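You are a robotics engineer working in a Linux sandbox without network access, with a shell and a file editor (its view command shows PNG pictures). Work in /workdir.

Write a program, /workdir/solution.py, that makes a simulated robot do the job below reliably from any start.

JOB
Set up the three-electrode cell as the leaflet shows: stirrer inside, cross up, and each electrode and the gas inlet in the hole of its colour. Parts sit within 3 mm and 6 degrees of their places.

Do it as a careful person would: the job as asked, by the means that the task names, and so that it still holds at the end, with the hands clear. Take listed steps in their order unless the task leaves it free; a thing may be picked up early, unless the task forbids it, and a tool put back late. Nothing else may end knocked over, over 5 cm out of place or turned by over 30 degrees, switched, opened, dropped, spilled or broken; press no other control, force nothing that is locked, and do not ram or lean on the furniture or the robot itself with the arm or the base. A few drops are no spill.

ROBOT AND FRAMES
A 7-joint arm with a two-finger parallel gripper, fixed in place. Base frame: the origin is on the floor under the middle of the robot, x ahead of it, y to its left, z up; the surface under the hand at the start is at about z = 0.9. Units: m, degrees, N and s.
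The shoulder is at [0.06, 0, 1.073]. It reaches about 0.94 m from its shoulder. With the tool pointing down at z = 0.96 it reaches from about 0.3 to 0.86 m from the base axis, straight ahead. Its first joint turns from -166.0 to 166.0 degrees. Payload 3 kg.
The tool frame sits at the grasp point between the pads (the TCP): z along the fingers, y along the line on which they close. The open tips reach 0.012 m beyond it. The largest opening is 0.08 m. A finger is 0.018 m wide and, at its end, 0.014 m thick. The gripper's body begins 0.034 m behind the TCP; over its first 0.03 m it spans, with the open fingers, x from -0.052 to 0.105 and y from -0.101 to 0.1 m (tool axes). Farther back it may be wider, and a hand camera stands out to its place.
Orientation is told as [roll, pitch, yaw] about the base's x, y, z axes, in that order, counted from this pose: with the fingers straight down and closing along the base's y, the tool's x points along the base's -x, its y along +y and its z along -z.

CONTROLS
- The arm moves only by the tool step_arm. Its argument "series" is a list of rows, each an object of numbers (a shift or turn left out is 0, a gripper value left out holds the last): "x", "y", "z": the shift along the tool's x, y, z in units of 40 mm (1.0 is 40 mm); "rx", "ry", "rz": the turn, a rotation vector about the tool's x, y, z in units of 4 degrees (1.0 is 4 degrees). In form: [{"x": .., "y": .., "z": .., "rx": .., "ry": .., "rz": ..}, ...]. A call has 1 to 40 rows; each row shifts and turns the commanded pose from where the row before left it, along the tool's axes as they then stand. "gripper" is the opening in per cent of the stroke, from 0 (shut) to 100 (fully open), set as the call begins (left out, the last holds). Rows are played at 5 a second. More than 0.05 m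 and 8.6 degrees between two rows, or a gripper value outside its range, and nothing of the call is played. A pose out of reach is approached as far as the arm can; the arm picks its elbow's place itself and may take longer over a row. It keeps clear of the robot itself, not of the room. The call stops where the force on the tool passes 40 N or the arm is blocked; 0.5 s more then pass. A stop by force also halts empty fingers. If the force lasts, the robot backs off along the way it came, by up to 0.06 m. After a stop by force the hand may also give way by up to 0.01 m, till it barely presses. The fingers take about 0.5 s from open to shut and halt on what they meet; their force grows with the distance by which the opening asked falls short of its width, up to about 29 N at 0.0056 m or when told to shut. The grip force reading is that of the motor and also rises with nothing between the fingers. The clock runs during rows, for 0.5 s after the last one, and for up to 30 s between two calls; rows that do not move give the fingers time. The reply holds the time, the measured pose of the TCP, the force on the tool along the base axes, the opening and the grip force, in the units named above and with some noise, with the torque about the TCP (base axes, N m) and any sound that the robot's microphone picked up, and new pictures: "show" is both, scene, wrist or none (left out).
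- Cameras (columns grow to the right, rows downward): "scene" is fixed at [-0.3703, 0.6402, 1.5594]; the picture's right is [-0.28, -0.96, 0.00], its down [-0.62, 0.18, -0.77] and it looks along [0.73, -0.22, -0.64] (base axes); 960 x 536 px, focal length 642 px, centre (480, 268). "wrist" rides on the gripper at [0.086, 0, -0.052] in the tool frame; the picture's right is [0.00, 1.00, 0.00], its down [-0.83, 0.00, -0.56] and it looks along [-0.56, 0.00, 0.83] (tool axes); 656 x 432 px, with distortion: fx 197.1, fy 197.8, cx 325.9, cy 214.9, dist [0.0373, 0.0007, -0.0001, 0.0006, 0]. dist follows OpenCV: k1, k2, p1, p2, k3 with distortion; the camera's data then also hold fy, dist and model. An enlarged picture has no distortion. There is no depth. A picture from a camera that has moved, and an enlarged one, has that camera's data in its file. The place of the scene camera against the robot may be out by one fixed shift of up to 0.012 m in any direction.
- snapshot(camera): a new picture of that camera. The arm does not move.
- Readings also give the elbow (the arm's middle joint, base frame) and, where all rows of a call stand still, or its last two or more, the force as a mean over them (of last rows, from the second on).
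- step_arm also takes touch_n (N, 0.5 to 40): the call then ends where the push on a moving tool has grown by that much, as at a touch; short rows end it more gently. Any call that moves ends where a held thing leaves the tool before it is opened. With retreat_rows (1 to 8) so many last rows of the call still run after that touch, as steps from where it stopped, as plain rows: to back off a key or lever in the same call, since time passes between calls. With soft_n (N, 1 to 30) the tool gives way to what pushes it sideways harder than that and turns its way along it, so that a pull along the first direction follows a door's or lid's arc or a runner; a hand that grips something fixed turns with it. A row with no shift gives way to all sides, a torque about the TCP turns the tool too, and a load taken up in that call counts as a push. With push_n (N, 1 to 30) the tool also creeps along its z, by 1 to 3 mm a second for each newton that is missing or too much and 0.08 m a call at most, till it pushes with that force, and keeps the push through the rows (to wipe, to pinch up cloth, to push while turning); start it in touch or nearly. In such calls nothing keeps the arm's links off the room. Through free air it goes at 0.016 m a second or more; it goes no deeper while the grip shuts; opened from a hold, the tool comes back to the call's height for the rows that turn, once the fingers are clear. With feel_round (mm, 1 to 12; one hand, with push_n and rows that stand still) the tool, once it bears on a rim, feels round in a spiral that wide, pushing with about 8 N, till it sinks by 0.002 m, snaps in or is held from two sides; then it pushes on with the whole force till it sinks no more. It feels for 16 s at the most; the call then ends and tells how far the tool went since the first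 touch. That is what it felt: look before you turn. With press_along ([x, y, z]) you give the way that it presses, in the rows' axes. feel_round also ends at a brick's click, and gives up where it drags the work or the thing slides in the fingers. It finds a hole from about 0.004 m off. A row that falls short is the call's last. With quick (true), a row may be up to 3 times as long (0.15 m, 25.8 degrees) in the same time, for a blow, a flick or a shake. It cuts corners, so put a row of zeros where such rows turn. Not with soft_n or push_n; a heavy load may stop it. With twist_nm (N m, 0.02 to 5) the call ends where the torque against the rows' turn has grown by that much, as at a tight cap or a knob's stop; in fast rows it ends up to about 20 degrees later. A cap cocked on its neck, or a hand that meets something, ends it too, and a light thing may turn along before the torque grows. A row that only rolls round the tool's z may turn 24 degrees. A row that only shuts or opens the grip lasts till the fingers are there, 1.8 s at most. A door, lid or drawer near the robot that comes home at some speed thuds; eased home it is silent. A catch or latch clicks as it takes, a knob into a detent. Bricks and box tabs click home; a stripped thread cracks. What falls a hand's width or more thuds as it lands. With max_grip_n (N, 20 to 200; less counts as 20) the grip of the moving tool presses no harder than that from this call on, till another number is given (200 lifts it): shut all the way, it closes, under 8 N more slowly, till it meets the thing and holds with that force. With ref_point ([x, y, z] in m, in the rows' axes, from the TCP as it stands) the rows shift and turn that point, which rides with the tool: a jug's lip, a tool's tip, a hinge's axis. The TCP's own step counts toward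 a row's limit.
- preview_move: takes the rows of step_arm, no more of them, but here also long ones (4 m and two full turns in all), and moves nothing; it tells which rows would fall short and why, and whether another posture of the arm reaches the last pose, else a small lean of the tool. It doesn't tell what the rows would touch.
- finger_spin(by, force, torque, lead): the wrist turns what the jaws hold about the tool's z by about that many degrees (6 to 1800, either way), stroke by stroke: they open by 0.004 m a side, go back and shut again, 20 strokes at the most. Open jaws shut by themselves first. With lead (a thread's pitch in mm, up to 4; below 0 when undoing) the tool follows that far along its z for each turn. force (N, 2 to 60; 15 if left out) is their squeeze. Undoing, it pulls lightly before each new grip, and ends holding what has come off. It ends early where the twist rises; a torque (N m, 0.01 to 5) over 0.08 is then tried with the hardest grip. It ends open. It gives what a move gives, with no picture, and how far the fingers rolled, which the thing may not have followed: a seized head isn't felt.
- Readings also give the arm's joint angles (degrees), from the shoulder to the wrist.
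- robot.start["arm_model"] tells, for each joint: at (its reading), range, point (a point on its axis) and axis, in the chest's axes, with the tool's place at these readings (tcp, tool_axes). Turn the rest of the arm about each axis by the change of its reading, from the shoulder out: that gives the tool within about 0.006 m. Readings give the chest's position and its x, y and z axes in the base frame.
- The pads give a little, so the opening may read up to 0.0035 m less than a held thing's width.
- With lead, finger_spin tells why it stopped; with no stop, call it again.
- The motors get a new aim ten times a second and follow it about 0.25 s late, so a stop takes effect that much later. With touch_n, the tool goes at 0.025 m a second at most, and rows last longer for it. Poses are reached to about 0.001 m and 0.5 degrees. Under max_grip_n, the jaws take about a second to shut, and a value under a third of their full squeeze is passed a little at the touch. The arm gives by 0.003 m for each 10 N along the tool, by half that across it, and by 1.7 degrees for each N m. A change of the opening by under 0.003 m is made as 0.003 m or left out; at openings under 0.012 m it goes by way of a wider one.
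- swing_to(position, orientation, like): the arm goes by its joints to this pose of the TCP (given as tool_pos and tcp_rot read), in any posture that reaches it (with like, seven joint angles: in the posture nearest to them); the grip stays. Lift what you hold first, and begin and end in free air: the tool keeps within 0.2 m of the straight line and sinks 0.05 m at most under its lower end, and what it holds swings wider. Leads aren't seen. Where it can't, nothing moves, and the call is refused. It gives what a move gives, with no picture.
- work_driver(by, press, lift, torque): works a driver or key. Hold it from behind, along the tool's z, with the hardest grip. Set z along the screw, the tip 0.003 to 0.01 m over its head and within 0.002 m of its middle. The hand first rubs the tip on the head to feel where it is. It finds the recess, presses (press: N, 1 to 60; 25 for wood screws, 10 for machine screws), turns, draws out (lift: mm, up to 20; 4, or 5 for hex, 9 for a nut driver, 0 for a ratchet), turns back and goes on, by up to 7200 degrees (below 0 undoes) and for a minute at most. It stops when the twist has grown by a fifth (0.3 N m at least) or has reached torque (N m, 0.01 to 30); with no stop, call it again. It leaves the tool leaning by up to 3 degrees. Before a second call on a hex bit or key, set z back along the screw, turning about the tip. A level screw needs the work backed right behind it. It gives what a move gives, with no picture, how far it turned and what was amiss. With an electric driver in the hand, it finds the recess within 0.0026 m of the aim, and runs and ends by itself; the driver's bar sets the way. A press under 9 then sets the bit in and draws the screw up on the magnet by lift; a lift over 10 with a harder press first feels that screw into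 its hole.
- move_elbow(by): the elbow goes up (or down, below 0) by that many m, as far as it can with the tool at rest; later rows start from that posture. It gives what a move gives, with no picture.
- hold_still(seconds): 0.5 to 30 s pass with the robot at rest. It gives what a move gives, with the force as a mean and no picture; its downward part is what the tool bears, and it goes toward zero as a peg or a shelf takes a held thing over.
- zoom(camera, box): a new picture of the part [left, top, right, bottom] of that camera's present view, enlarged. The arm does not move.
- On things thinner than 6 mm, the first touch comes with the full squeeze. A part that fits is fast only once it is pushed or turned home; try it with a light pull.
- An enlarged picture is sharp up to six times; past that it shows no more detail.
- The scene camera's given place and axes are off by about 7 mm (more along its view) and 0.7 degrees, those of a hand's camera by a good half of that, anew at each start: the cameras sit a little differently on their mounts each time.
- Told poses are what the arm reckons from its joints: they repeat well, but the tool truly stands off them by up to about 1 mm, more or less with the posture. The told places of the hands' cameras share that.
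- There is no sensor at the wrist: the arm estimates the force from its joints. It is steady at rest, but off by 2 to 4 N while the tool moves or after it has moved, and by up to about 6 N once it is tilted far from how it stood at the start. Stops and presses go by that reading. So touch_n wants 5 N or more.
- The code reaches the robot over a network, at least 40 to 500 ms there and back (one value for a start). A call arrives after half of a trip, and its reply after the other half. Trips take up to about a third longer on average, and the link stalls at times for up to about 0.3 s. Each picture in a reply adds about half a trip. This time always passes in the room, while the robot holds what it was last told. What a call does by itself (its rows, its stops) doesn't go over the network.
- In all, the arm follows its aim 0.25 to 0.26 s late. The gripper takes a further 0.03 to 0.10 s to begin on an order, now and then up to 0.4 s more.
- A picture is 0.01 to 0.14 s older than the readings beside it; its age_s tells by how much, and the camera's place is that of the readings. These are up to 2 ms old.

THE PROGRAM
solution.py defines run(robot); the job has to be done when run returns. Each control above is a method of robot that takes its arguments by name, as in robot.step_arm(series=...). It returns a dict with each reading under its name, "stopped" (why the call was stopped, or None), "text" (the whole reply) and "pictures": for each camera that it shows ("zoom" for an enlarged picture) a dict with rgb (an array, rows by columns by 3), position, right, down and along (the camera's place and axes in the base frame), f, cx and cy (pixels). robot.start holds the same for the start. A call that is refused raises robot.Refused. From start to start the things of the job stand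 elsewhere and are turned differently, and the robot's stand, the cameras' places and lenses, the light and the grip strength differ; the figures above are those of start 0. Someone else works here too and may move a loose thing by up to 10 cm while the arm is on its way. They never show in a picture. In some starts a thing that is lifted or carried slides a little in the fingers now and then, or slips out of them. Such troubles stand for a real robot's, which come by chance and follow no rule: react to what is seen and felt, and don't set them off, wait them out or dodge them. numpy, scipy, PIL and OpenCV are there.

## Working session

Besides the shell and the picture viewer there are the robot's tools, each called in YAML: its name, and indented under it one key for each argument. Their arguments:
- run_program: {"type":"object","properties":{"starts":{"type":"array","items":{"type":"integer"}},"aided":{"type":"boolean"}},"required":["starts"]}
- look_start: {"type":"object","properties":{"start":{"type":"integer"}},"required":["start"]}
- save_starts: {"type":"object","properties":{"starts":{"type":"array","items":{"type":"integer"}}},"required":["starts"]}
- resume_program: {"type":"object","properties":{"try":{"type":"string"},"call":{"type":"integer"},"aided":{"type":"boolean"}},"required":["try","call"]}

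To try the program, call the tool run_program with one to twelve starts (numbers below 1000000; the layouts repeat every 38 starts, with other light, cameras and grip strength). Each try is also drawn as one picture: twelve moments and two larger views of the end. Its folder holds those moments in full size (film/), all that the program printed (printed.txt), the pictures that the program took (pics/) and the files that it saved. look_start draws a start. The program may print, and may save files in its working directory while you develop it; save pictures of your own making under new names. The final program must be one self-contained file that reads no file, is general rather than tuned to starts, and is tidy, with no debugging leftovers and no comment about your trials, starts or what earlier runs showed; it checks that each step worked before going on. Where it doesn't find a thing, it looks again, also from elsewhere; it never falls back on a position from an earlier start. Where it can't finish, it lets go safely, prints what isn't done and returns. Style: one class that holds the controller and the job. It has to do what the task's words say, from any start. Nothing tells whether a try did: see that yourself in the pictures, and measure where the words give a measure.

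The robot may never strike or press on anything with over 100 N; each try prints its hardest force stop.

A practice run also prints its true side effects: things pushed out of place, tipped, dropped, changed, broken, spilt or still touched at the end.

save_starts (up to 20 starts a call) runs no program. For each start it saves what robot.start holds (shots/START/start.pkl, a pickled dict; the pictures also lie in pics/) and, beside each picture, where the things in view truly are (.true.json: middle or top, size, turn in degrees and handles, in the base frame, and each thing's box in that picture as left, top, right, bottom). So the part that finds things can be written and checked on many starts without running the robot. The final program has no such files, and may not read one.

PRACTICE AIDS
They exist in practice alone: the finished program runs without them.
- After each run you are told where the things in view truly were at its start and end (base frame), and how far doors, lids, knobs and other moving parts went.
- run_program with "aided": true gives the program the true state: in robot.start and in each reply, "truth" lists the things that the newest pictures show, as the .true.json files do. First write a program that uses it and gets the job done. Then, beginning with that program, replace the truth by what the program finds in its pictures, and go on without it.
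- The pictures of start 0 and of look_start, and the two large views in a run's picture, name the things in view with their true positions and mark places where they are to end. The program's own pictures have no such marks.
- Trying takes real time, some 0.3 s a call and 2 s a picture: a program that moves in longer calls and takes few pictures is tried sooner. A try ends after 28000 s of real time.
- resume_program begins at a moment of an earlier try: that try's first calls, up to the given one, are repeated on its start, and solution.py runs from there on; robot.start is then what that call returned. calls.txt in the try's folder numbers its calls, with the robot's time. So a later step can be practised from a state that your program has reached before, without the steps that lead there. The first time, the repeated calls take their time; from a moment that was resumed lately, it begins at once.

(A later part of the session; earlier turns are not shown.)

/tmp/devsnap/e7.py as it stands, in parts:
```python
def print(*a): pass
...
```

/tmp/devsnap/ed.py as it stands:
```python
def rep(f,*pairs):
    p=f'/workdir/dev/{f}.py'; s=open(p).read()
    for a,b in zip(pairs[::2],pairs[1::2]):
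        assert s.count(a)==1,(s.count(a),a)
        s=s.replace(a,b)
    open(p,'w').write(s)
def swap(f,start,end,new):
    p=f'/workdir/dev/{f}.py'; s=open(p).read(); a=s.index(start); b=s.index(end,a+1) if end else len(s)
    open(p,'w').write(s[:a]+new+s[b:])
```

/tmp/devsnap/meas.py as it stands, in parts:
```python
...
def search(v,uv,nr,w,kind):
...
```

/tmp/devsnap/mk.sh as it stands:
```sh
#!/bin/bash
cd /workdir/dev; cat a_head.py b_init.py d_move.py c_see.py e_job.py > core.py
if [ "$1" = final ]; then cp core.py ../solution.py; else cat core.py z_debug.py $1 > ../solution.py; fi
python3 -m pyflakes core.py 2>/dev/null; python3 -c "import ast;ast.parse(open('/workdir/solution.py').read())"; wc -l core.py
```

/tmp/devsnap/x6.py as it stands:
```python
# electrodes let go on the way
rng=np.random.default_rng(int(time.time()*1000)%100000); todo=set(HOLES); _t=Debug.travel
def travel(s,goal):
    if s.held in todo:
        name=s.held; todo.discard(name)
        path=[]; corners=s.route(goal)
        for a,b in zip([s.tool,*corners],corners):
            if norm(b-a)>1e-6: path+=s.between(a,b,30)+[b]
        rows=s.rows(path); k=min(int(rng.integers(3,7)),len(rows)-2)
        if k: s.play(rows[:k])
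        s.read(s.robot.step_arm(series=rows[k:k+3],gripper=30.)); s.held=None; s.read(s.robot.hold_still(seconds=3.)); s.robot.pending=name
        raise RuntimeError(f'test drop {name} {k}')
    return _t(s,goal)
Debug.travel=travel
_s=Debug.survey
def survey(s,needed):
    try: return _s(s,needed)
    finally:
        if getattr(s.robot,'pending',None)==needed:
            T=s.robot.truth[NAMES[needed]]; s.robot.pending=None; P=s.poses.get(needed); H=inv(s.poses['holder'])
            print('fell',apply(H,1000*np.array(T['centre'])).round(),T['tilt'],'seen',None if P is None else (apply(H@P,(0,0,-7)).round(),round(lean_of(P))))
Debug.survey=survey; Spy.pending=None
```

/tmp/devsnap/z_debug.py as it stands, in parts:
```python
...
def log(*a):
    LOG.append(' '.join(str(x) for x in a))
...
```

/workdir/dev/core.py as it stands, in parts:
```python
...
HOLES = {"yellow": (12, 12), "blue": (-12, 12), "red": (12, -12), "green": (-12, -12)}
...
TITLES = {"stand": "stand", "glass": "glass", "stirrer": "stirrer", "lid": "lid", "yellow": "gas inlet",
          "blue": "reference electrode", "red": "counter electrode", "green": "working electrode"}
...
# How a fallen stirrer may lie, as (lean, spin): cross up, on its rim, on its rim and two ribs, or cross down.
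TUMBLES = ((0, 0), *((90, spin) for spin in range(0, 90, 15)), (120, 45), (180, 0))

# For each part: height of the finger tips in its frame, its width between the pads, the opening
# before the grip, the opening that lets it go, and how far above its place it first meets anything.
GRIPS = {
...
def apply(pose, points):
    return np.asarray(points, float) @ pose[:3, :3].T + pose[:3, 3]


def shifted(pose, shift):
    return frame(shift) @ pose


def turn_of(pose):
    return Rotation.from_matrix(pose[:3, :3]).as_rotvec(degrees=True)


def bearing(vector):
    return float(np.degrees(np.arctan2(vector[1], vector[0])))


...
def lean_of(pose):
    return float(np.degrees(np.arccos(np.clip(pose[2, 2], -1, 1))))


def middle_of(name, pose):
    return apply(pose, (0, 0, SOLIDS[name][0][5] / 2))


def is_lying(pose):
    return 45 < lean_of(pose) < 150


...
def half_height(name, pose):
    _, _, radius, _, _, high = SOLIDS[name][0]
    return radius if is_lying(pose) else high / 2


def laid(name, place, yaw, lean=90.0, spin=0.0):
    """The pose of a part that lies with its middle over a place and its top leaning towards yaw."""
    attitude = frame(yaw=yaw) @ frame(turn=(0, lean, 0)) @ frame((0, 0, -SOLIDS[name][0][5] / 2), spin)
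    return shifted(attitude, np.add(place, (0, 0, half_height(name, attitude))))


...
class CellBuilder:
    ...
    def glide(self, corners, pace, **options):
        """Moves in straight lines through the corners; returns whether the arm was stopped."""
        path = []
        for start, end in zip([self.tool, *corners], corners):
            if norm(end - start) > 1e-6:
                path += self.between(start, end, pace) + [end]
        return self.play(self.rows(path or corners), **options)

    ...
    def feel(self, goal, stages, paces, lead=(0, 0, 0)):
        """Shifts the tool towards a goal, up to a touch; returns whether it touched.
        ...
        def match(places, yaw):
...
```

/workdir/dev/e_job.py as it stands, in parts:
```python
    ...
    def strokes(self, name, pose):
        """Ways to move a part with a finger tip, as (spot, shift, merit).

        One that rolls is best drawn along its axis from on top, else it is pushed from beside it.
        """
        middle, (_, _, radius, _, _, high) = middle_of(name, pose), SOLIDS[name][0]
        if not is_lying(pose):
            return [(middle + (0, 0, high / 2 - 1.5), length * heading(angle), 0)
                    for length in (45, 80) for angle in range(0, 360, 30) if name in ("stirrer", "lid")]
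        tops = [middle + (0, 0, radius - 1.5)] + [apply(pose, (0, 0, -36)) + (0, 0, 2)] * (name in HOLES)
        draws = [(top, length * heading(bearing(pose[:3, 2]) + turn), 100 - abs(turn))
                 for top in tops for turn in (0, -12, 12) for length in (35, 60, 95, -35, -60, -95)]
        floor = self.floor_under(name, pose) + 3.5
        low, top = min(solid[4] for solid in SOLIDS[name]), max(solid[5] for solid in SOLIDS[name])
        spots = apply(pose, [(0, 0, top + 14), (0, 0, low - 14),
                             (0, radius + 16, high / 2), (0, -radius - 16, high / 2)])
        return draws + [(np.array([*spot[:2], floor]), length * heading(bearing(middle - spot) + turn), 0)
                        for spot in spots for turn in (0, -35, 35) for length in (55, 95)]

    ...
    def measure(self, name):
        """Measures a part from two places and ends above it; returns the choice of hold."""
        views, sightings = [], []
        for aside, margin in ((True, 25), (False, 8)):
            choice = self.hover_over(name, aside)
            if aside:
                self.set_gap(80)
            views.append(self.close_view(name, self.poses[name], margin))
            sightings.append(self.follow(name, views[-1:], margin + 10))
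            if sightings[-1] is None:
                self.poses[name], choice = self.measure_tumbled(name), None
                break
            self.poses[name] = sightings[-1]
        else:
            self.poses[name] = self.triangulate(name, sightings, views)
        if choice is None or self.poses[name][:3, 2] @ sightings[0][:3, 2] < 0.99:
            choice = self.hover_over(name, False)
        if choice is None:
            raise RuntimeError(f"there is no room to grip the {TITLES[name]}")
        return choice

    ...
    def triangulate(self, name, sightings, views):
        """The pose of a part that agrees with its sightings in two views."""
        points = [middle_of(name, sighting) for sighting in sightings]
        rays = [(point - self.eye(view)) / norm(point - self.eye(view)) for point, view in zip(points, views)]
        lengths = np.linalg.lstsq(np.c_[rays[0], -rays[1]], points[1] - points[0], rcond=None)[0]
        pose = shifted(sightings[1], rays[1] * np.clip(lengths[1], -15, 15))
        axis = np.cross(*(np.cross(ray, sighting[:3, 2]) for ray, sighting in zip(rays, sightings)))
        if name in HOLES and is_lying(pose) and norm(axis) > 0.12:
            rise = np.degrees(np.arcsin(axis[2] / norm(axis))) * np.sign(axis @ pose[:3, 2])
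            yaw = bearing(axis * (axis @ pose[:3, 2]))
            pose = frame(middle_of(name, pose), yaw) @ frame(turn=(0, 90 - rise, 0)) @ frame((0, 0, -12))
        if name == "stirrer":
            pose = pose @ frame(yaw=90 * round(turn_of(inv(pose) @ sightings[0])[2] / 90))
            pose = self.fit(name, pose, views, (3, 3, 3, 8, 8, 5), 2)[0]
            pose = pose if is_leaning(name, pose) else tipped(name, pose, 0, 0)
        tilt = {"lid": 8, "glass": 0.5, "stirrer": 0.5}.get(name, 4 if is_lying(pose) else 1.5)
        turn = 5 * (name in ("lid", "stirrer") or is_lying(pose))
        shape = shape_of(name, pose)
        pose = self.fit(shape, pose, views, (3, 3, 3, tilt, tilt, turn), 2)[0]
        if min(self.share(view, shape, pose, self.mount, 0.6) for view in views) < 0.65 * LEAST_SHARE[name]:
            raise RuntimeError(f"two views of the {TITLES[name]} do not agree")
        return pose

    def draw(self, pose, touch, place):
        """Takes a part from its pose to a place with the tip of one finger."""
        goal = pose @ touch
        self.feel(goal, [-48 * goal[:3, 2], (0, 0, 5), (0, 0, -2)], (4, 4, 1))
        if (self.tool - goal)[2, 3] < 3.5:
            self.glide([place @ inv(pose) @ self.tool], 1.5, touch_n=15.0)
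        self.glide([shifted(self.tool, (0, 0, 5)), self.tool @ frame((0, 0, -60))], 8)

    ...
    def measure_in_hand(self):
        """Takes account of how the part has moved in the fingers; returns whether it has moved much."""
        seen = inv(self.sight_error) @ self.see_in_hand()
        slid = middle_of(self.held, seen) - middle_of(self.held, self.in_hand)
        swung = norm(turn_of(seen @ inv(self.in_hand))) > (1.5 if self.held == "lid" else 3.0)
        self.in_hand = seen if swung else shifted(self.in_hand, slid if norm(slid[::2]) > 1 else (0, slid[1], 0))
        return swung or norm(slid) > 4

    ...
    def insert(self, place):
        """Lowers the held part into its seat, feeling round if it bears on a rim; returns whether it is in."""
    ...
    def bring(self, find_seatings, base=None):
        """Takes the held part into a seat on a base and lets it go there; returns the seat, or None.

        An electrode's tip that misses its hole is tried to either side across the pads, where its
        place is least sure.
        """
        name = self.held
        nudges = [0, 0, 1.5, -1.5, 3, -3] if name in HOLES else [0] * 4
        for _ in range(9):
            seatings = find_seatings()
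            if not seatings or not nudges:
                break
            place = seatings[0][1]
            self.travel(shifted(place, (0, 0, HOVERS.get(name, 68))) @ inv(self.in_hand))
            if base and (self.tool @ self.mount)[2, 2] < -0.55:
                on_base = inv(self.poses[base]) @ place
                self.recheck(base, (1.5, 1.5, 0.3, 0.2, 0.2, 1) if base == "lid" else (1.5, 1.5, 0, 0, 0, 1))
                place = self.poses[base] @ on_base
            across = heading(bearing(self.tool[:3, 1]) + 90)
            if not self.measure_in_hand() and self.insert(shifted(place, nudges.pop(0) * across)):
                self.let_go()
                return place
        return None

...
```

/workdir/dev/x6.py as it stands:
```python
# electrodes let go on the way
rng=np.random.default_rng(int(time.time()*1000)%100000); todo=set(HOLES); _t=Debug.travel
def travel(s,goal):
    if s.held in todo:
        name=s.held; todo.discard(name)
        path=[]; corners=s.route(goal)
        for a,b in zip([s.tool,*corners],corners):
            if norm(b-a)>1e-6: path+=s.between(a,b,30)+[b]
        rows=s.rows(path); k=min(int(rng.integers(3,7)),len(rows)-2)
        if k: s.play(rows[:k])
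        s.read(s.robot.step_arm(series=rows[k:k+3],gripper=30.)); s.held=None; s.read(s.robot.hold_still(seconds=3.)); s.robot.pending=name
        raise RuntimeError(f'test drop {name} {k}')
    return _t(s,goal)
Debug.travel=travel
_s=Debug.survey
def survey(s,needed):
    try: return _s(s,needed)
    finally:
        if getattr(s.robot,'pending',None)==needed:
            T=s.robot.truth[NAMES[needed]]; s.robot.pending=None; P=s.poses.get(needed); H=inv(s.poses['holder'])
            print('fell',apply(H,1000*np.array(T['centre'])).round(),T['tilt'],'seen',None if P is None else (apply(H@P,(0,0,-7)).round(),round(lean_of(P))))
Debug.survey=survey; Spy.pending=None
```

```bash
cd /workdir/dev; grep -v "^spot stand" ../runs/081_start637/log.txt | grep -v "^  #" | head -150;  grep -n -A5 "PRINT draw" ../runs/081_start637/log.txt | cut -c1-200 | head -60
```

```text
===== green
spot green [3, 5] 201 ERR -3.9 6.3 -35.8 lean 90.0/86
spot green [8] 11 ERR -4.6 6.3 -35.8 lean 90.0/86
grip green r 755 roll 8 slant 90 80 False room 6.0
spot green [10] 11 ERR -4.8 6.6 -35.8 lean 90.0/86
fit lying green [8, 10] share 0.97 moved [ 0.9  0.8 -2. ] ERR -3.8 6.8 -37.3 lean 83.6/86
PRINT draw green [ 22.7 -55.7] 0.0 slant 6
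===== green
spot green [18, 19, 20, 21] 14 ERR -3.7 6.6 -40.3 lean 83.6/90
spot green [24] 11 ERR -4.4 5.2 -38.9 lean 90.0/90
grip green r 756 roll 8 slant 90 80 False room 6.7
spot green [26] 11 ERR -4.3 5.9 -38.9 lean 90.0/90
fit lying green [24, 26] share 0.80 moved [ 0.1 -0.2 -0.1] ERR -4.2 5.3 -38.6 lean 90.1/90
PRINT draw green [ 25.7 -54.2] -0.0 slant 0
===== green
spot green [36, 37, 38, 39] 14 ERR -4.2 5.4 -38.6 lean 90.1/90
spot green [42] 11 ERR -4.4 5.1 -38.7 lean 90.0/90
grip green r 747 roll 0 slant 90 80 False room 7.8
spot green [44] 11 ERR -3.9 5.0 -38.7 lean 90.0/90
fit lying green [42, 44] share 0.81 moved [ 0.1  0.2 -0.4] ERR -3.8 5.7 -39.6 lean 88.8/90
PRINT draw green [ 57.2 -76.1] 0.0 slant 1
===== green
spot green [54, 55, 56, 57] 14 ERR -4.4 7.3 -36.6 lean 88.8/87
spot green [60] 11 ERR -4.2 6.4 -36.6 lean 88.8/87
grip green r 746 roll 1 slant 89 80 False room 5.8
spot green [62] 11 ERR -5.0 7.4 -36.3 lean 90.0/87
fit lying green [60, 62] share 0.96 moved [ 1.   1.2 -2.4] ERR -4.2 6.3 -36.5 lean 84.0/87
PRINT draw green [ 35.2 -48.5] 0.0 slant 5
===== green
spot green [70, 71, 72, 73] 14 ERR -3.1 6.4 -39.5 lean 84.0/90
spot green [76] 11 ERR -2.7 4.9 -38.3 lean 90.0/90
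grip green r 747 roll 1 slant 90 80 False room 7.5
spot green [78] 11 ERR -3.5 5.1 -38.3 lean 90.0/90
fit lying green [76, 78] share 0.77 moved [ 0.1 -0.1 -0.1] ERR -3.4 5.3 -38.8 lean 90.1/90
PRINT draw green [ 58.3 -76. ] 0.0 slant 0
===== green
spot green [88, 89, 90, 91] 14 ERR -3.8 6.1 -38.8 lean 90.0/90
spot green [94] 11 ERR -4.0 5.5 -38.8 lean 90.0/90
grip green r 748 roll -2 slant 90 80 False room 2.8
spot green [96] 11 ERR -3.7 5.4 -38.8 lean 90.0/90
fit lying green [94, 96] share 0.96 moved [ 0.1  0.1 -0.3] ERR -3.5 5.8 -39.5 lean 88.8/90
PRINT draw green [ 71.5 -62.3] 0.0 slant 1
===== green
spot green [106, 107, 108, 109] 14 ERR -3.7 5.8 -39.5 lean 88.8/90
spot green [112] 11 ERR -4.3 5.4 -39.5 lean 88.8/90
grip green r 749 roll -2 slant 89 80 False room 2.0
spot green [114] 11 ERR -4.2 5.3 -39.5 lean 88.8/90
fit lying green [112, 114] share 0.95 moved [ 0.2  0.1 -0.3] ERR -4.0 5.5 -40.1 lean 87.5/90
PRINT draw green [ 36.7 -47.4] 0.0 slant 1
===== green
spot green [124, 125, 126, 127] 14 ERR None
spot green [125, 127] 191 ERR -3.6 6.4 -38.8 lean 90.0/90
spot green [130] 11 ERR -3.6 5.6 -38.8 lean 90.0/90
grip green r 744 roll 85 slant 90 30 True room 9.7
spot green [132] 11 ERR -3.8 5.5 -38.8 lean 90.0/90
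fit lying green [130, 132] share 0.90 moved [-0.1  0.1 -0. ] ERR -3.7 5.3 -38.3 lean 90.8/90
see green 139 [ 0.  -0.1 -0.3] [-0.  -2.9  0. ] prior ERR -3.5 5.4 -38.3 lean 90.8/90
PRINT relay green
see green 142 [-0.  -0.1 -0. ] [-0.   0.2  0. ] prior ERR 0.1 7.0 -37.7 lean 89.9/89
===== green
spot green [152, 153, 154, 155] 24 ERR -0.1 6.8 -37.4 lean 90.0/90
spot green [158] 11 ERR -0.3 7.2 -37.4 lean 90.0/90
grip green r 619 roll 14 slant 55 30 True room 20.9
spot green [160] 11 ERR 0.2 7.3 -37.4 lean 90.0/90
fit lying green [158, 160] share 0.91 moved [-0.   0.1 -0.1] ERR 0.2 7.3 -38.5 lean 89.6/90
see green 167 [-0.1 -0.1  0.1] [ 0.   3.3 -0. ] prior ERR 0.4 7.3 -38.5 lean 89.6/90
see green 170 [ 0.3 -0.2 -0.1] [0.  3.1 0. ] prior ERR 1.6 -1.8 0.1 lean 0.1/3
PRINT in hand green [ 9.5 -0.2 19.3] change [ 0.7 -0.2 -0.6] [0.  3.1 0. ]
PRINT relay green
see green 172 [-0.   0.1 -0. ] [-0.  -0.1 -0. ] prior ERR -1.4 -3.5 0.3 lean 0.4/6
PRINT not in green
see green 179 [-0.  0. -0.] [-0.  -0.2 -0. ] prior ERR -2.0 -3.4 0.1 lean 0.3/6
PRINT not in green
see green 186 [-0.1 -0.   0. ] [ 0.  -0.5  0. ] prior ERR -1.9 -3.3 -0.1 lean 0.2/6
PRINT not in green
see green 193 [-0.1 -0.  -0. ] [-0.  -0.4 -0. ] prior ERR -1.4 -2.8 -0.0 lean 0.2/5
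PRINT not in green
see green 200 [-0.1  0.  -0. ] [-0.  -0.4 -0. ] prior ERR -1.3 -3.4 -0.3 lean 0.1/6
PRINT not in green
see green 207 [-0.1  0.  -0. ] [-0.  -0.3 -0. ] prior ERR -1.0 -2.6 0.5 lean 0.4/5
PRINT not in green
see green 214 [-6.7  0.   4.2] [  0.  -16.4  -0. ] prior ERR -5.9 3.2 -30.3 lean 90.3/83
PRINT in hand green [ 0.4 -0.1 25.7] change [-9.2  0.   6.4] [  0.  -16.4  -0. ]
see green 216 [ 0. -0. -0.] [ 0.  -0.2 -0. ] prior ERR -8.5 -0.1 -42.0 lean 89.5/99
PRINT Trouble: no clear way for the arm.
===== green
see green 229 [-0.  -0.5  0.3] [-0.  -2.5 -0. ] prior ERR -4.3 7.4 2.6 lean 0.4/10
PRINT not in green
see green 236 [-0.1 -0.2  0.2] [-0.  -2.4 -0. ] prior ERR -4.2 7.5 2.7 lean 0.3/9
fit green [245] share 0.27 moved [-1.9 -1.3  0. ] ERR -52.6 155.4 58.8 lean 0.1/90
PRINT Trouble: the working electrode does not sit in its place.
===== green
spot green [247, 248, 250] 234 ERR 3.2 6.9 -37.8 lean 90.0/90
spot green [253] 11 ERR 2.6 6.5 -37.8 lean 90.0/90
grip green r 589 roll 24 slant 119 80 False room 3.8
spot green [255] 11 ERR 2.1 6.4 -37.8 lean 90.0/90
fit lying green [253, 255] share 0.93 moved [0.1 0.  0.2] ERR 2.0 5.7 -37.3 lean 89.6/90
PRINT draw green [-31.4 -88.7] 0.0 slant 30
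===== green
spot green [265, 266, 267, 268] 4 ERR None
spot green [265, 266, 268] 190 ERR 2.3 6.5 -37.8 lean 90.0/90
spot green [271] 11 ERR 2.5 6.6 -37.8 lean 90.0/90
grip green r 494 roll 36 slant 70 30 True room 17.0
spot green [273] 11 ERR 2.8 6.6 -37.8 lean 90.0/90
fit lying green [271, 273] share 0.79 moved [-0.  -0.1 -0.1] ERR 2.8 6.7 -38.4 lean 90.5/90
see green 280 [ 0.2 -0.1 -0.5] [-0.  -2.2  0. ] prior ERR 2.4 6.9 -38.4 lean 90.5/90
PRINT relay green
see green 283 [ 0.  -0.1 -0. ] [-0.   0.5  0. ] prior ERR 0.4 7.1 -38.3 lean 90.2/89
===== green
spot green [294, 295, 296, 297] 24 ERR -1.1 8.1 -38.8 lean 90.2/90
spot green [300] 11 ERR 0.5 7.2 -38.8 lean 90.2/90
grip green r 618 roll 14 slant 55 30 True room 19.1
spot green [302] 11 ERR -0.9 7.1 -38.8 lean 90.2/90
fit lying green [300, 302] share 0.64 moved [ 0.  -0.2  0.3] ERR -0.8 7.0 -36.3 lean 92.3/90
see green 309 [-0.5 -0.2  0.7] [ 0.   1.2 -0. ] prior ERR -0.6 7.0 -35.3 lean 92.3/90
see green 312 [-0.1 -0.1 -0. ] [-0.  -0.3 -0. ] prior ERR 1.5 -2.1 0.1 lean 0.1/3
PRINT not in green
see green 319 [-0.1 -0.1 -0.1] [0.  0.6 0. ] prior ERR 1.0 -1.3 0.7 lean 0.1/3
PRINT not in green
see green 326 [-0.2  0.  -0.2] [-0.   0.6  0. ] prior ERR 0.9 -1.9 0.7 lean 0.2/2
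fit green [335] share 0.82 moved [-0.  -0.4  0. ] ERR 0.2 -0.4 0.8 lean 0.1/0
PRINT done green cpu 201 t 1158 calls 336
12:PRINT draw green [ 22.7 -55.7] 0.0 slant 6
13-  #11 t421 rows 10 {'touch_n': 7.0} [644.4 488.7 957.3] [0.2, -0.2, 48.0] F [0.5, -0.2, 0.3] w 0.0799 0.2  err [ 0.5 -0.9  0.1] [-0. -0.  0.]
14-  #12 t424 rows 12 {'touch_n': 7.0} [642.  491.4 918.4] [0.7, -0.3, 48.2] F [-1.8, 0.0, 6.0] w 0.0799 0.0  err [0.  0.8 3.9] [0.5 0.1 0.2]
15-  #13 t426 rows 12 {'touch_n': 7.0} [641.9 492.  918.4] [1.0, -0.3, 48.3] F [-1.5, 1.1, 2.1] w 0.0799 0.0 stopped in row 7: the force on the tool changed by as much as was asked; the commanded pose
16-  #14 t428 rows 10  [642.  491.  977.9] [0.3, -0.5, 48.2] F [0.2, 1.0, -1.0] w 0.0799 0.1  err [-0.4 -0.3 -0.5] [-0.7  0.2 -0.1]
17-  #15 t430 rows 4 {'gripper': 100.0} [642.  491.  977.8] [0.3, -0.5, 48.2] F [0.1, 1.0, -1.0] w 0.0799 0.1 mean force: [0.14, 0.97, -0.98]
--
30:PRINT draw green [ 25.7 -54.2] -0.0 slant 0
31-  #27 t478 rows 7 {'touch_n': 7.0} [637.7 488.4 967.9] [0.1, -0.1, 48.1] F [-0.6, -0.8, 0.3] w 0.0799 0.0  err [-0.   0.1 -0.6] [ 0.  -0.   0.1]
32-  #28 t481 rows 12 {'touch_n': 7.0} [637.8 488.4 925. ] [0.1, -0.1, 48.1] F [-1.7, 0.9, 0.7] w 0.0799 0.0  err [-0.1  0.  -0.5] [-0. -0. -0.]
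33-  #29 t483 rows 8 {'touch_n': 7.0} [637.9 488.3 919.2] [0.1, -0.1, 48.1] F [0.2, 0.0, 1.8] w 0.0799 0.0  err [-0.1  0.2  0.7] [-0. -0. -0.]
34-  #30 t492 rows 40 {'touch_n': 15.0} [662.6 433.4 919.3] [0.1, -0.1, 47.6] F [-0.2, 1.0, 0.1] w 0.0799 0.0 
35-  #31 t493 rows 2 {'touch_n': 15.0} [663.1 431.8 919.1] [0.1, -0.1, 47.6] F [0.2, 0.1, -0.9] w 0.0799 0.0  err [-1.7  1.2  0.4] [-0.1  0.1 -0.3]
--
50:PRINT draw green [ 57.2 -76.1] 0.0 slant 1
51-  #45 t528 rows 8 {'touch_n': 7.0} [637.7 475.9 966. ] [-0.1, 0.1, 39.7] F [-0.8, -0.1, 1.2] w 0.0799 0.0  err [ 0.3 -0.1  0.3] [-0. -0.  0.]
52-  #46 t530 rows 12 {'touch_n': 7.0} [637.3 476.7 922.9] [-0.1, 0.1, 39.7] F [-0.3, -0.2, 0.2] w 0.0799 0.1  err [ 0.5 -0.   0.2] [-0. -0.  0.]
53-  #47 t533 rows 9 {'touch_n': 7.0} [636.7 476.1 918.9] [0.5, -0.1, 39.7] F [-0.7, 1.6, 0.5] w 0.0799 0.0 stopped in row 9: the force on the tool changed by as much as was asked; the commanded pose 
54-  #48 t542 rows 40 {'touch_n': 15.0} [672.2 428.1 920.1] [-0.3, -0.4, 39.2] F [-0.8, 0.3, 0.4] w 0.0799 0.0 
55-  #49 t548 rows 25 {'touch_n': 15.0} [692.9 398.3 919.6] [-0.7, -0.2, 39.2] F [-0.6, 1.4, -0.8] w 0.0799 0.0  err [-1.2  1.  -1.9] [-0.   0.1 -0.1]
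--
70:PRINT draw green [ 35.2 -48.5] 0.0 slant 5
71-  #63 t582 rows 9 {'touch_n': 7.0} [641.7 473.6 959.3] [0.0, -0.2, 39.9] F [-0.4, -1.1, 0.0] w 0.0799 0.1  err [-0.2 -0.9 -0.3] [0. 0. 0.]
72-  #64 t585 rows 12 {'touch_n': 7.0} [640.7 476.2 918.9] [0.3, -0.3, 39.9] F [0.0, -1.4, 3.9] w 0.0799 0.0  err [0.5 0.5 2.1] [0.3 0.1 0. ]
73-  #65 t587 rows 11 {'touch_n': 7.0} [640.6 476.7 918.6] [0.6, -0.4, 40.0] F [-0.3, -0.7, 2.1] w 0.0799 0.2 stopped in row 7: the force on the tool changed by as much as was asked; the commanded pos
74-  #66 t590 rows 10  [639.9 476.3 978.3] [0.1, -0.2, 40.0] F [-0.1, 0.6, -1.3] w 0.0799 0.1  err [-0.4 -0.8 -0.3] [-0.5 -0.2 -0. ]
75-  #67 t592 rows 4 {'gripper': 100.0} [639.9 476.3 978.1] [0.1, -0.2, 40.0] F [-0.1, 0.5, -1.4] w 0.0799 0.2 mean force: [-0.13, 0.61, -1.39]
--
88:PRINT draw green [ 58.3 -76. ] 0.0 slant 0
89-  #79 t632 rows 7 {'touch_n': 7.0} [636.7 475.  967.7] [0.0, -0.1, 40.4] F [0.1, 0.0, 0.2] w 0.0799 0.0  err [ 0.2 -0.2 -0.6] [ 0.  -0.1  0.1]
90-  #80 t636 rows 12 {'touch_n': 7.0} [637.4 474.5 924.2] [0.0, -0.1, 40.4] F [-1.1, 0.1, -0.2] w 0.0799 0.1  err [ 0.4  0.6 -1.1] [-0.  0. -0.]
91-  #81 t638 rows 7 {'touch_n': 7.0} [636.3 475.3 919.3] [0.1, -0.2, 40.4] F [1.0, -0.3, 1.9] w 0.0799 0.1  err [ 0.1 -0.7  1. ] [0.1 0.1 0. ]
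92-  #82 t646 rows 40 {'touch_n': 15.0} [672.3 427.1 918.5] [0.0, -0.1, 40.4] F [-0.4, 0.6, 0.8] w 0.0799 0.1 
93-  #83 t652 rows 25 {'touch_n': 15.0} [693.5 397.6 918.8] [0.0, -0.1, 40.4] F [-0.4, -0.1, 0.8] w 0.0799 0.0  err [-1.9  0.6 -0.9] [-0.2 -0.1  0. ]
--
108:PRINT draw green [ 71.5 -62.3] 0.0 slant 1
109-  #97 t692 rows 8 {'touch_n': 7.0} [618.1 499.5 969.6] [0.0, 0.0, 40.0] F [-0.1, -0.9, 0.5] w 0.0799 0.1  err [-0.2 -0.1  0.5] [ 0.  0. -0.]
110-  #98 t694 rows 12 {'touch_n': 7.0} [617.2 500.2 925.4] [0.0, 0.0, 40.0] F [-0.9, -1.1, 0.8] w 0.0799 0.0  err [-0.4 -0.2 -0.7] [ 0.  0. -0.]
111-  #99 t697 rows 8 {'touch_n': 7.0} [618.4 501.  923.8] [0.5, -0.3, 40.0] F [-0.3, 0.8, 1.6] w 0.0799 0.0 stopped in row 8: the force on the tool changed by as much as was asked; the commanded pose
112-  #100 t706 rows 40 {'touch_n': 15.0} [662.9 460.1 923.6] [0.0, -0.1, 39.5] F [0.2, -0.1, -0.1] w 0.0799 0.0 
113-  #101 t711 rows 24 {'touch_n': 15.0} [688.3 436.7 924.5] [-0.9, -0.1, 39.6] F [-0.8, -0.4, -0.6] w 0.0799 0.1  err [-2.   0.9 -0.9] [-0.2 -0.2  0.3]
--
128:PRINT draw green [ 36.7 -47.4] 0.0 slant 1
129-  #115 t749 rows 7 {'touch_n': 7.0} [619.1 498.9 969.9] [-0.1, 0.1, 39.8] F [-0.3, -0.7, 1.6] w 0.0799 0.1  err [-0.1  0.3  1. ] [-0.1  0.1 -0. ]
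130-  #116 t752 rows 12 {'touch_n': 7.0} [618.6 499.8 925.4] [-0.1, 0.2, 39.8] F [0.3, -0.5, -0.6] w 0.0799 0.0  err [ 0.   0.3 -0.5] [-0.  -0.1  0. ]
131-  #117 t754 rows 8 {'touch_n': 7.0} [619.3 500.4 924. ] [0.4, 0.0, 39.9] F [0.3, -1.0, -0.1] w 0.0799 0.1 stopped in row 7: the force on the tool changed by as much as was asked; the commanded pos
132-  #118 t763 rows 40 {'touch_n': 15.0} [653.4 451.7 925.2] [-0.9, 0.2, 38.8] F [-0.3, 0.1, 1.4] w 0.0799 0.0 
133-  #119 t764 rows 1 {'touch_n': 15.0} [653.4 451.7 925.2] [-0.9, 0.2, 38.8] F [-0.2, 0.1, 1.6] w 0.0799 0.1 mean force: [-0.32, 0.11, 1.53] err [-2.3 -0.3 -0.1] [-0.1 -0.2 -0.4]
--
285:PRINT draw green [-31.4 -88.7] 0.0 slant 30
286-  #256 t1018 rows 7 {'touch_n': 7.0} [521.4 327.7 966.8] [0.0, -29.9, 60.0] F [-0.6, -1.6, 1.0] w 0.0799 0.0  err [-0.4  0.4 -0.6] [-0.1  0.  -0.1]
287-  #257 t1021 rows 12 {'touch_n': 7.0} [532.9 349.  931.3] [0.0, -29.9, 60.1] F [0.6, -1.7, 0.7] w 0.0799 0.1  err [-0.1 -0.2  0.2] [0.  0.  0.1]
288-  #258 t1024 rows 9 {'touch_n': 7.0} [533.3 349.4 926.6] [0.4, -30.0, 59.9] F [-0.9, -1.2, 5.3] w 0.0799 0.2  err [ 1.6 -0.1  2. ] [ 0.3  0.1 -0.2]
289-  #259 t1033 rows 40 {'touch_n': 15.0} [515.6 293.8 926.5] [0.5, -29.8, 59.7] F [-0.6, 3.0, 9.3] w 0.0799 0.0 
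290-  #260 t1038 rows 24 {'touch_n': 15.0} [504.5 261.  926.3] [0.6, -29.8, 59.6] F [-0.4, 3.5, 9.0] w 0.0799 0.1  err [ 1.4  2.1 -0.5] [ 0.2  0.2 -0.2]
```

View /workdir/runs/081_start637/film.png

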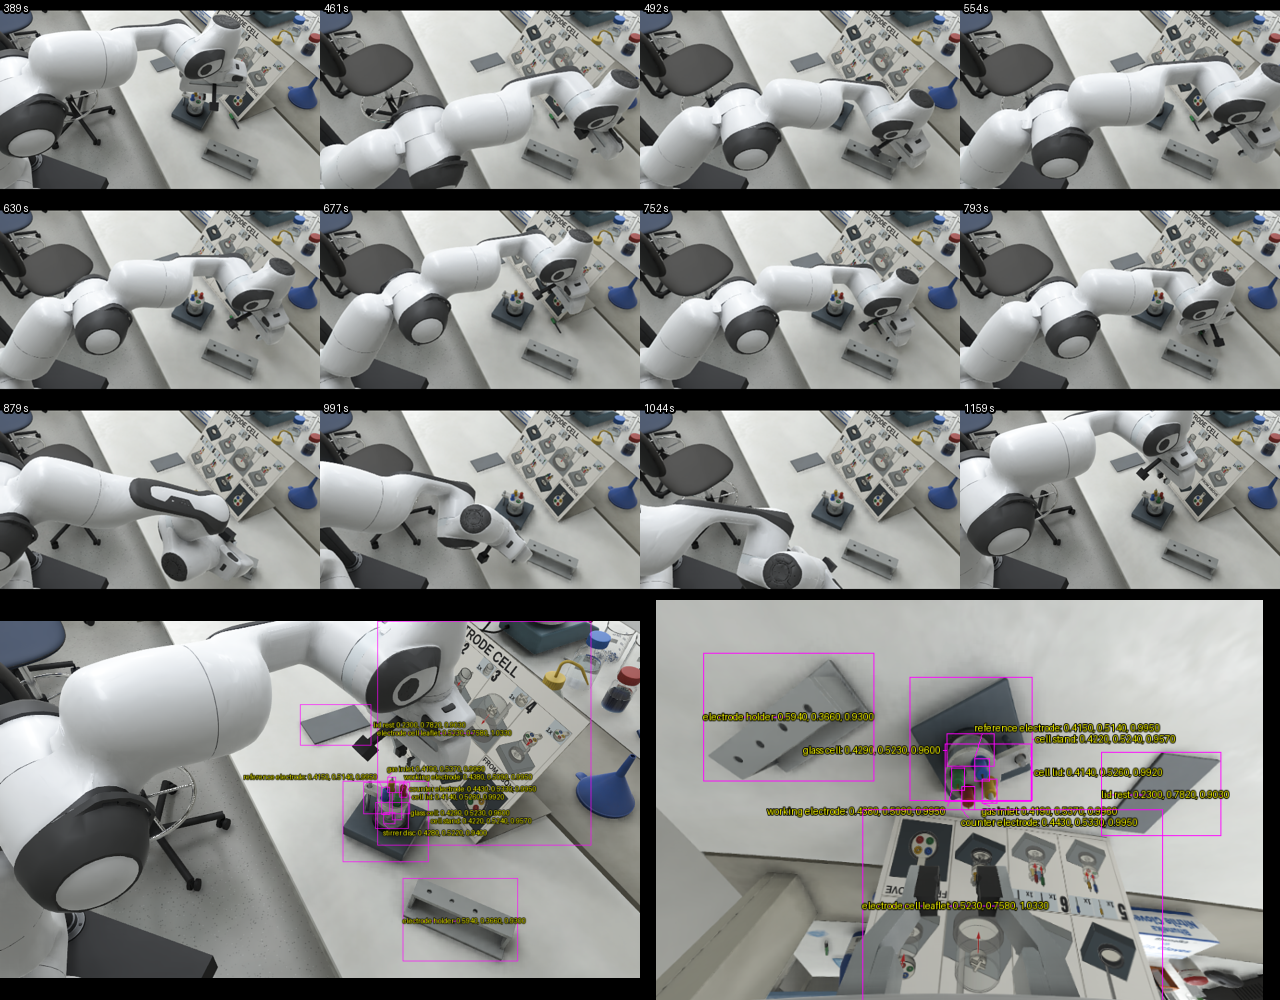

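```bash
cd /workdir/runs; grep -l "test drop" */log.txt | tr '\n' ' '; echo; cat > /tmp/s.py <<'EOF'
import glob,re
for f in sorted(glob.glob('/workdir/runs/*/log.txt')):
    if int(f.split('/')[3][:3])<50: continue
    L=[l.rstrip() for l in open(f) if not l.startswith('  #')]
    for i,l in enumerate(L):
        if l.startswith('fit lying') and 'glass' not in l:
            g=[x for x in L[max(i-4,0):i+2] if x.startswith('grip')]
            if not g or 'False' in g[-1]: continue
            sl=re.search(r'slant (\d+)',g[-1])[1]
            if int(sl)>60: continue
            out=[]
            for x in L[i+1:i+30]:
                if x.startswith('====='): break
                if x.startswith('see'):
                    m=re.match(r'see \w+ \d+ \[(.*?)\] \[(.*?)\] prior ERR (.*)',x)
                    out.append(f"{float(m[2].split()[1]):+.1f}({m[3].split('lean ')[-1]})")
                elif 'not in' in x: out.append('X')
                elif 'relay' in x: out.append('R')
                elif 'Trouble' in x: out.append('T')
            print(f.split('/')[3],l.split()[2],sl,l.split('lean ')[-1],' '.join(out)[:150])
EOF
python3 /tmp/s.py
```

```text
026_start0/log.txt 026_start11/log.txt 026_start16/log.txt 026_start7/log.txt 027_start0/log.txt 027_start16/log.txt 027_start17/log.txt 029_start1/log.txt 029_start19/log.txt 030_start1/log.txt 030_start12/log.txt 030_start19/log.txt 067_start1040/log.txt 067_start1041/log.txt 067_start1042/log.txt 067_start1043/log.txt 067_start1044/log.txt 067_start1045/log.txt 067_start1046/log.txt 067_start1047/log.txt 067_start1048/log.txt 067_start1049/log.txt 067_start1051/log.txt 068_start1043/log.txt 068_start1045/log.txt 068_start1046/log.txt 068_start1048/log.txt 068_start1051/log.txt 069_start1051/log.txt 069_start1052/log.txt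 069_start1053/log.txt 069_start1054/log.txt 069_start1055/log.txt 069_start1056/log.txt 074_start1057/log.txt 074_start1058/log.txt 074_start1059/log.txt 
068_start1045 stirrer 45 90.0/90 R
069_start1051 stirrer 45 90.0/90 R
069_start1052 stirrer 45 90.0/90 R
069_start1056 stirrer 45 90.0/90 R
077_start629 stirrer 45 90.0/90 R T
080_start637 green 55 91.1/90 +0.7(91.1/89) -0.1(0.5/2) X +0.2(0.4/2)
081_start637 green 55 89.6/90 +3.3(89.6/90) +3.1(0.1/3) R -0.1(0.4/6) X -0.2(0.3/6) X -0.5(0.2/6) X -0.4(0.2/5) X -0.4(0.1/6) X -0.3(0.4/5) X -16.4(90.3/83) -0.2(89.5/99) T
081_start637 green 55 92.3/90 +1.2(92.3/90) -0.3(0.1/3) X +0.6(0.1/3) X +0.6(0.2/2)
```

```bash
cd /workdir/runs; sed -i 's/<50: continue/<26: continue/' /tmp/s.py; python3 /tmp/s.py | grep -v stirrer; for r in 030_start1 030_start12 030_start19 029_start1; do echo == $r; cat $r/printed.txt | head -40; done
```

```text
029_start19 green 45 89.6/90 -6.4(89.6/90) -1.0(0.2/1)
030_start1 red 45 89.6/90 -3.8(89.6/90) -20.1(0.2/27) -5.5(0.3/47) -1.1(0.2/52) T
030_start1 red 45 90.2/90 -2.9(90.2/89) +0.4(0.2/1)
030_start12 red 45 89.3/90 -2.1(89.3/90) -0.0(0.4/1)
080_start637 green 55 91.1/90 +0.7(91.1/89) -0.1(0.5/2) X +0.2(0.4/2)
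081_start637 green 55 89.6/90 +3.3(89.6/90) +3.1(0.1/3) R -0.1(0.4/6) X -0.2(0.3/6) X -0.5(0.2/6) X -0.4(0.2/5) X -0.4(0.1/6) X -0.3(0.4/5) X -16.4(90.3/83) -0.2(89.5/99) T
081_start637 green 55 92.3/90 +1.2(92.3/90) -0.3(0.1/3) X +0.6(0.1/3) X +0.6(0.2/2)
== 030_start1
MOVED cell stand t15-16 cur None [-52. -26.   0.] -5.0 0
MOVED cell stand t16-21 cur None [-8. -4.  0.] 0.0 0
Trouble: the views of the stand do not agree.
draw stirrer [-69.8 -40. ] -0.0 slant 50
relay stirrer
Trouble: the lid slipped out of the fingers.
Trouble: test drop yellow 3.
fell [ 79. 121.   6.] 90 seen (array([ 80., 121.,   6.]), 90)
Trouble: there is no room to grip the gas inlet.
Trouble: test drop blue 6.
fell [-125.  -15.    6.] 90 seen (array([-132.,  -51.,    6.]), 90)
draw blue [66.1 68.3] -0.0 slant 1
draw blue [54.6 -2.4] -0.0 slant 1
MOVED working electrode t700-708 cur blue [21. -7.  1.] -11.0 10
MOVED counter electrode t700-708 cur blue [18. -7.  0.] 0.0 0
MOVED electrode holder t700-708 cur blue [20. -8.  0.] -1.0 0
Trouble: there is no room to grip the reference electrode.
Trouble: test drop red 5.
fell [  19. -121.    6.] 90 seen (array([  18., -120.,    6.]), 90)
relay red
Trouble: the counter electrode does not sit in its place.
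relay red
Trouble: test drop green 6.
fell [-46. -54.   8.] 95 seen (array([-46., -52.,   6.]), 90)
relay green
Not in place: gas inlet, reference electrode.
cpu 357 t 1166 calls 574
== 030_start12
draw lid [-68.9 -40.2] 0.0 slant 45
Trouble: test drop yellow 4.
fell [18. -1. 53.] 0 seen (array([21.,  0., 53.]), 0)
Trouble: test drop blue 6.
fell [-221.   28.    5.] 90 seen (array([-221.,   31.,    6.]), 90)
Trouble: there is no room to grip the reference electrode.
Trouble: test drop red 5.
fell [ -18. -103.    5.] 90 seen (array([ -18., -102.,    6.]), 90)
Trouble: the working electrode slipped out of the fingers.
Trouble: test drop green 3.
fell [ 491. -170. -895.] 86 seen None
Trouble: the working electrode was not found.
Trouble: the working electrode is not where it was.
Not in place: reference electrode, working electrode.
cpu 265 t 875 calls 488
== 030_start19
Trouble: the fingers did not close on the stirrer as they should.
Trouble: test drop yellow 3.
fell [19. -1. 54.] 0 seen (array([20., -0., 53.]), 0)
Trouble: test drop blue 4.
fell [-135.    8.   29.] 45 seen (array([-131.,    4.,   34.]), 90)
Trouble: the reference electrode is not where it was.
Trouble: there is no room to grip the reference electrode.
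Trouble: the reference electrode was not found.
Trouble: test drop red 3.
fell [59. -1. 53.] 0 seen (array([60., -0., 53.]), 0)
Trouble: test drop green 4.
fell [-102.   86.    6.] 88 seen (array([-100.,   88.,    6.]), 90)
Trouble: there is no room to grip the working electrode.
Not in place: reference electrode, working electrode.
cpu 158 t 596 calls 418
== 029_start1
Trouble: two views of the stirrer do not agree.
draw stirrer [-68.6 -40.1] -0.0 slant 50
relay stirrer
Trouble: test drop yellow 4.
fell [-93.  67.  21.] 121 seen (array([-93.,  78.,   6.]), 90)
Trouble: there is no room to grip the gas inlet.
Trouble: test drop blue 1.
fell [-61.   0.  52.] 0 seen (array([-61.,   1.,  53.]), 0)
Trouble: test drop red 5.
fell [-87. 153.   5.] 90 seen (array([-86., 155.,   6.]), 90)
Trouble: there is no room to grip the counter electrode.
Trouble: test drop green 1.
fell [-21.  -1.  52.] 0 seen (array([-21.,  -0.,  53.]), 0)
Not in place: gas inlet, counter electrode.
cpu 537 t 1005 calls 400
```

```bash
cd /workdir/dev; cat > /tmp/e.py <<'EOF'
import sys; sys.path.insert(0,'/workdir/dev')
from ed import *
rep('e_job','''[apply(pose, (0, 0, -36)) + (0, 0, 2)] * (name in HOLES)''','''[apply(pose, (0, 0, -36)) + (0, 0, 1)] * (name in HOLES)''',
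'''        self.feel(goal, [-48 * goal[:3, 2], (0, 0, 5), (0, 0, -2)], (4, 4, 1))
        if (self.tool - goal)[2, 3] < 3.5:
            self.glide([place @ inv(pose) @ self.tool], 1.5, touch_n=15.0)
''','''        touched = self.feel(goal, [-48 * goal[:3, 2], (0, 0, 6), (0, 0, -2)], (4, 4, 1))
        if (self.tool - goal)[2, 3] < 4:
            pressing = shifted(self.tool, (0, 0, -1.3 * touched))
            self.glide([pressing, place @ inv(pose) @ pressing], 1.5, touch_n=15.0)
''',
'''        if choice is None or self.poses[name][:3, 2] @ sightings[0][:3, 2] < 0.99:
''','''        if choice is None or choice[2] is not None or self.poses[name][:3, 2] @ sightings[0][:3, 2] < 0.99:
''',
'''            raise RuntimeError(f"two views of the {TITLES[name]} do not agree")
''','''            raise RuntimeError(f"two views of the {TITLES[name]} do not agree")
        if name in HOLES and 82 < lean_of(pose) < 94:
            lean = np.clip(lean_of(pose), *LYING_LEANS)
            pose = laid(name, middle_of(name, pose) - (0, 0, half_height(name, pose)), bearing(pose[:3, 2]), lean)
''',
'''        swung = norm(turn_of(seen @ inv(self.in_hand))) > (1.5 if self.held == "lid" else 3.0)
''','''        least = 1.5 if self.held == "lid" else 5.0 if is_lying(self.picked_from) else 3.0
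        swung = norm(turn_of(seen @ inv(self.in_hand))) > least
''',
'''[0, 0, 1.5, -1.5, 3, -3] if''','''[0, 0, 1.5, -1.5, 3, -3, 4.5, -4.5] if''',
'''        for _ in range(9):
            seatings''','''        for _ in range(11):
            seatings''')
rep('a_head','''TUMBLES = ((0, 0), *((90, spin) for spin in range(0, 90, 15)), (120, 45), (180, 0))
''','''TUMBLES = ((0, 0), *((90, spin) for spin in range(0, 90, 15)), (120, 45), (180, 0))
# The lean of an electrode on a level floor, with its tip down and flat on its cap.
LYING_LEANS = (86.5, 90.0)
''')
EOF
python3 /tmp/e.py; ./mk.sh x6.py; cat c_see.py | sed -n 1,472p | grep -n "def "
```

```text
1584 core.py
3:    def picture(self, low=(0, 0), high=(1, 1)):
9:    def picture_of(self, pose, half, low, high):
21:    def develop(self, shot):
37:    def eye(self, view):
40:    def project(self, view, points, mount=None):
45:    def top_view(self, view, z, middle, half, step=1.0):
60:    def outlines(name, eye):
64:        def sides(kind, radius, low, high):
70:        def through(points, radius, z):
123:    def edges(self, view, name, pose, mount, reach):
153:    def share(self, view, name, pose, mount, within=0.32):
159:    def fit(self, name, pose, views, spread, reach=4.0, pivot=None, mount_spread=(0,) * 6):
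170:        def moved(state):
175:        def misses(state, marks):
199:    def peaks(score, middle, half, floor, apart):
209:    def blobs(self, view, z, middle, half, colour):
222:    def edge_maps(rgb, seen, sharp):
231:    def edge_match(self, view, z, middle, half, kernels, step=1.0, sharp=False):
238:    def outline_kernels(self, name, poses, eye, middle, border, step=1.0):
249:    def guess_stand(self, view, z, middle, half):
264:    def guess_glass(self, view, z, middle, half):
274:    def guess_lying_glass(self, view, z, middle, half):
288:    def guess_stirrer(self, view, z, middle, half):
305:    def guess_lid(self, view, z, middle, half):
318:    def guesses(self, name, view, z, lying, middle, half):
328:    def plausible(self, name, pose, view):
353:    def best_fit(self, name, candidates):
376:    def spot(self, name, views, levels, middle, half):
382:    def follow(self, name, views, half):
393:    def spot_speck(self, views, middle, half):
411:    def match_tumbled(self, views, place):
429:    def find_rest(self, views, middle):
443:    def find_leaflet(self, view, middle):
451:        def match(places, yaw):
```

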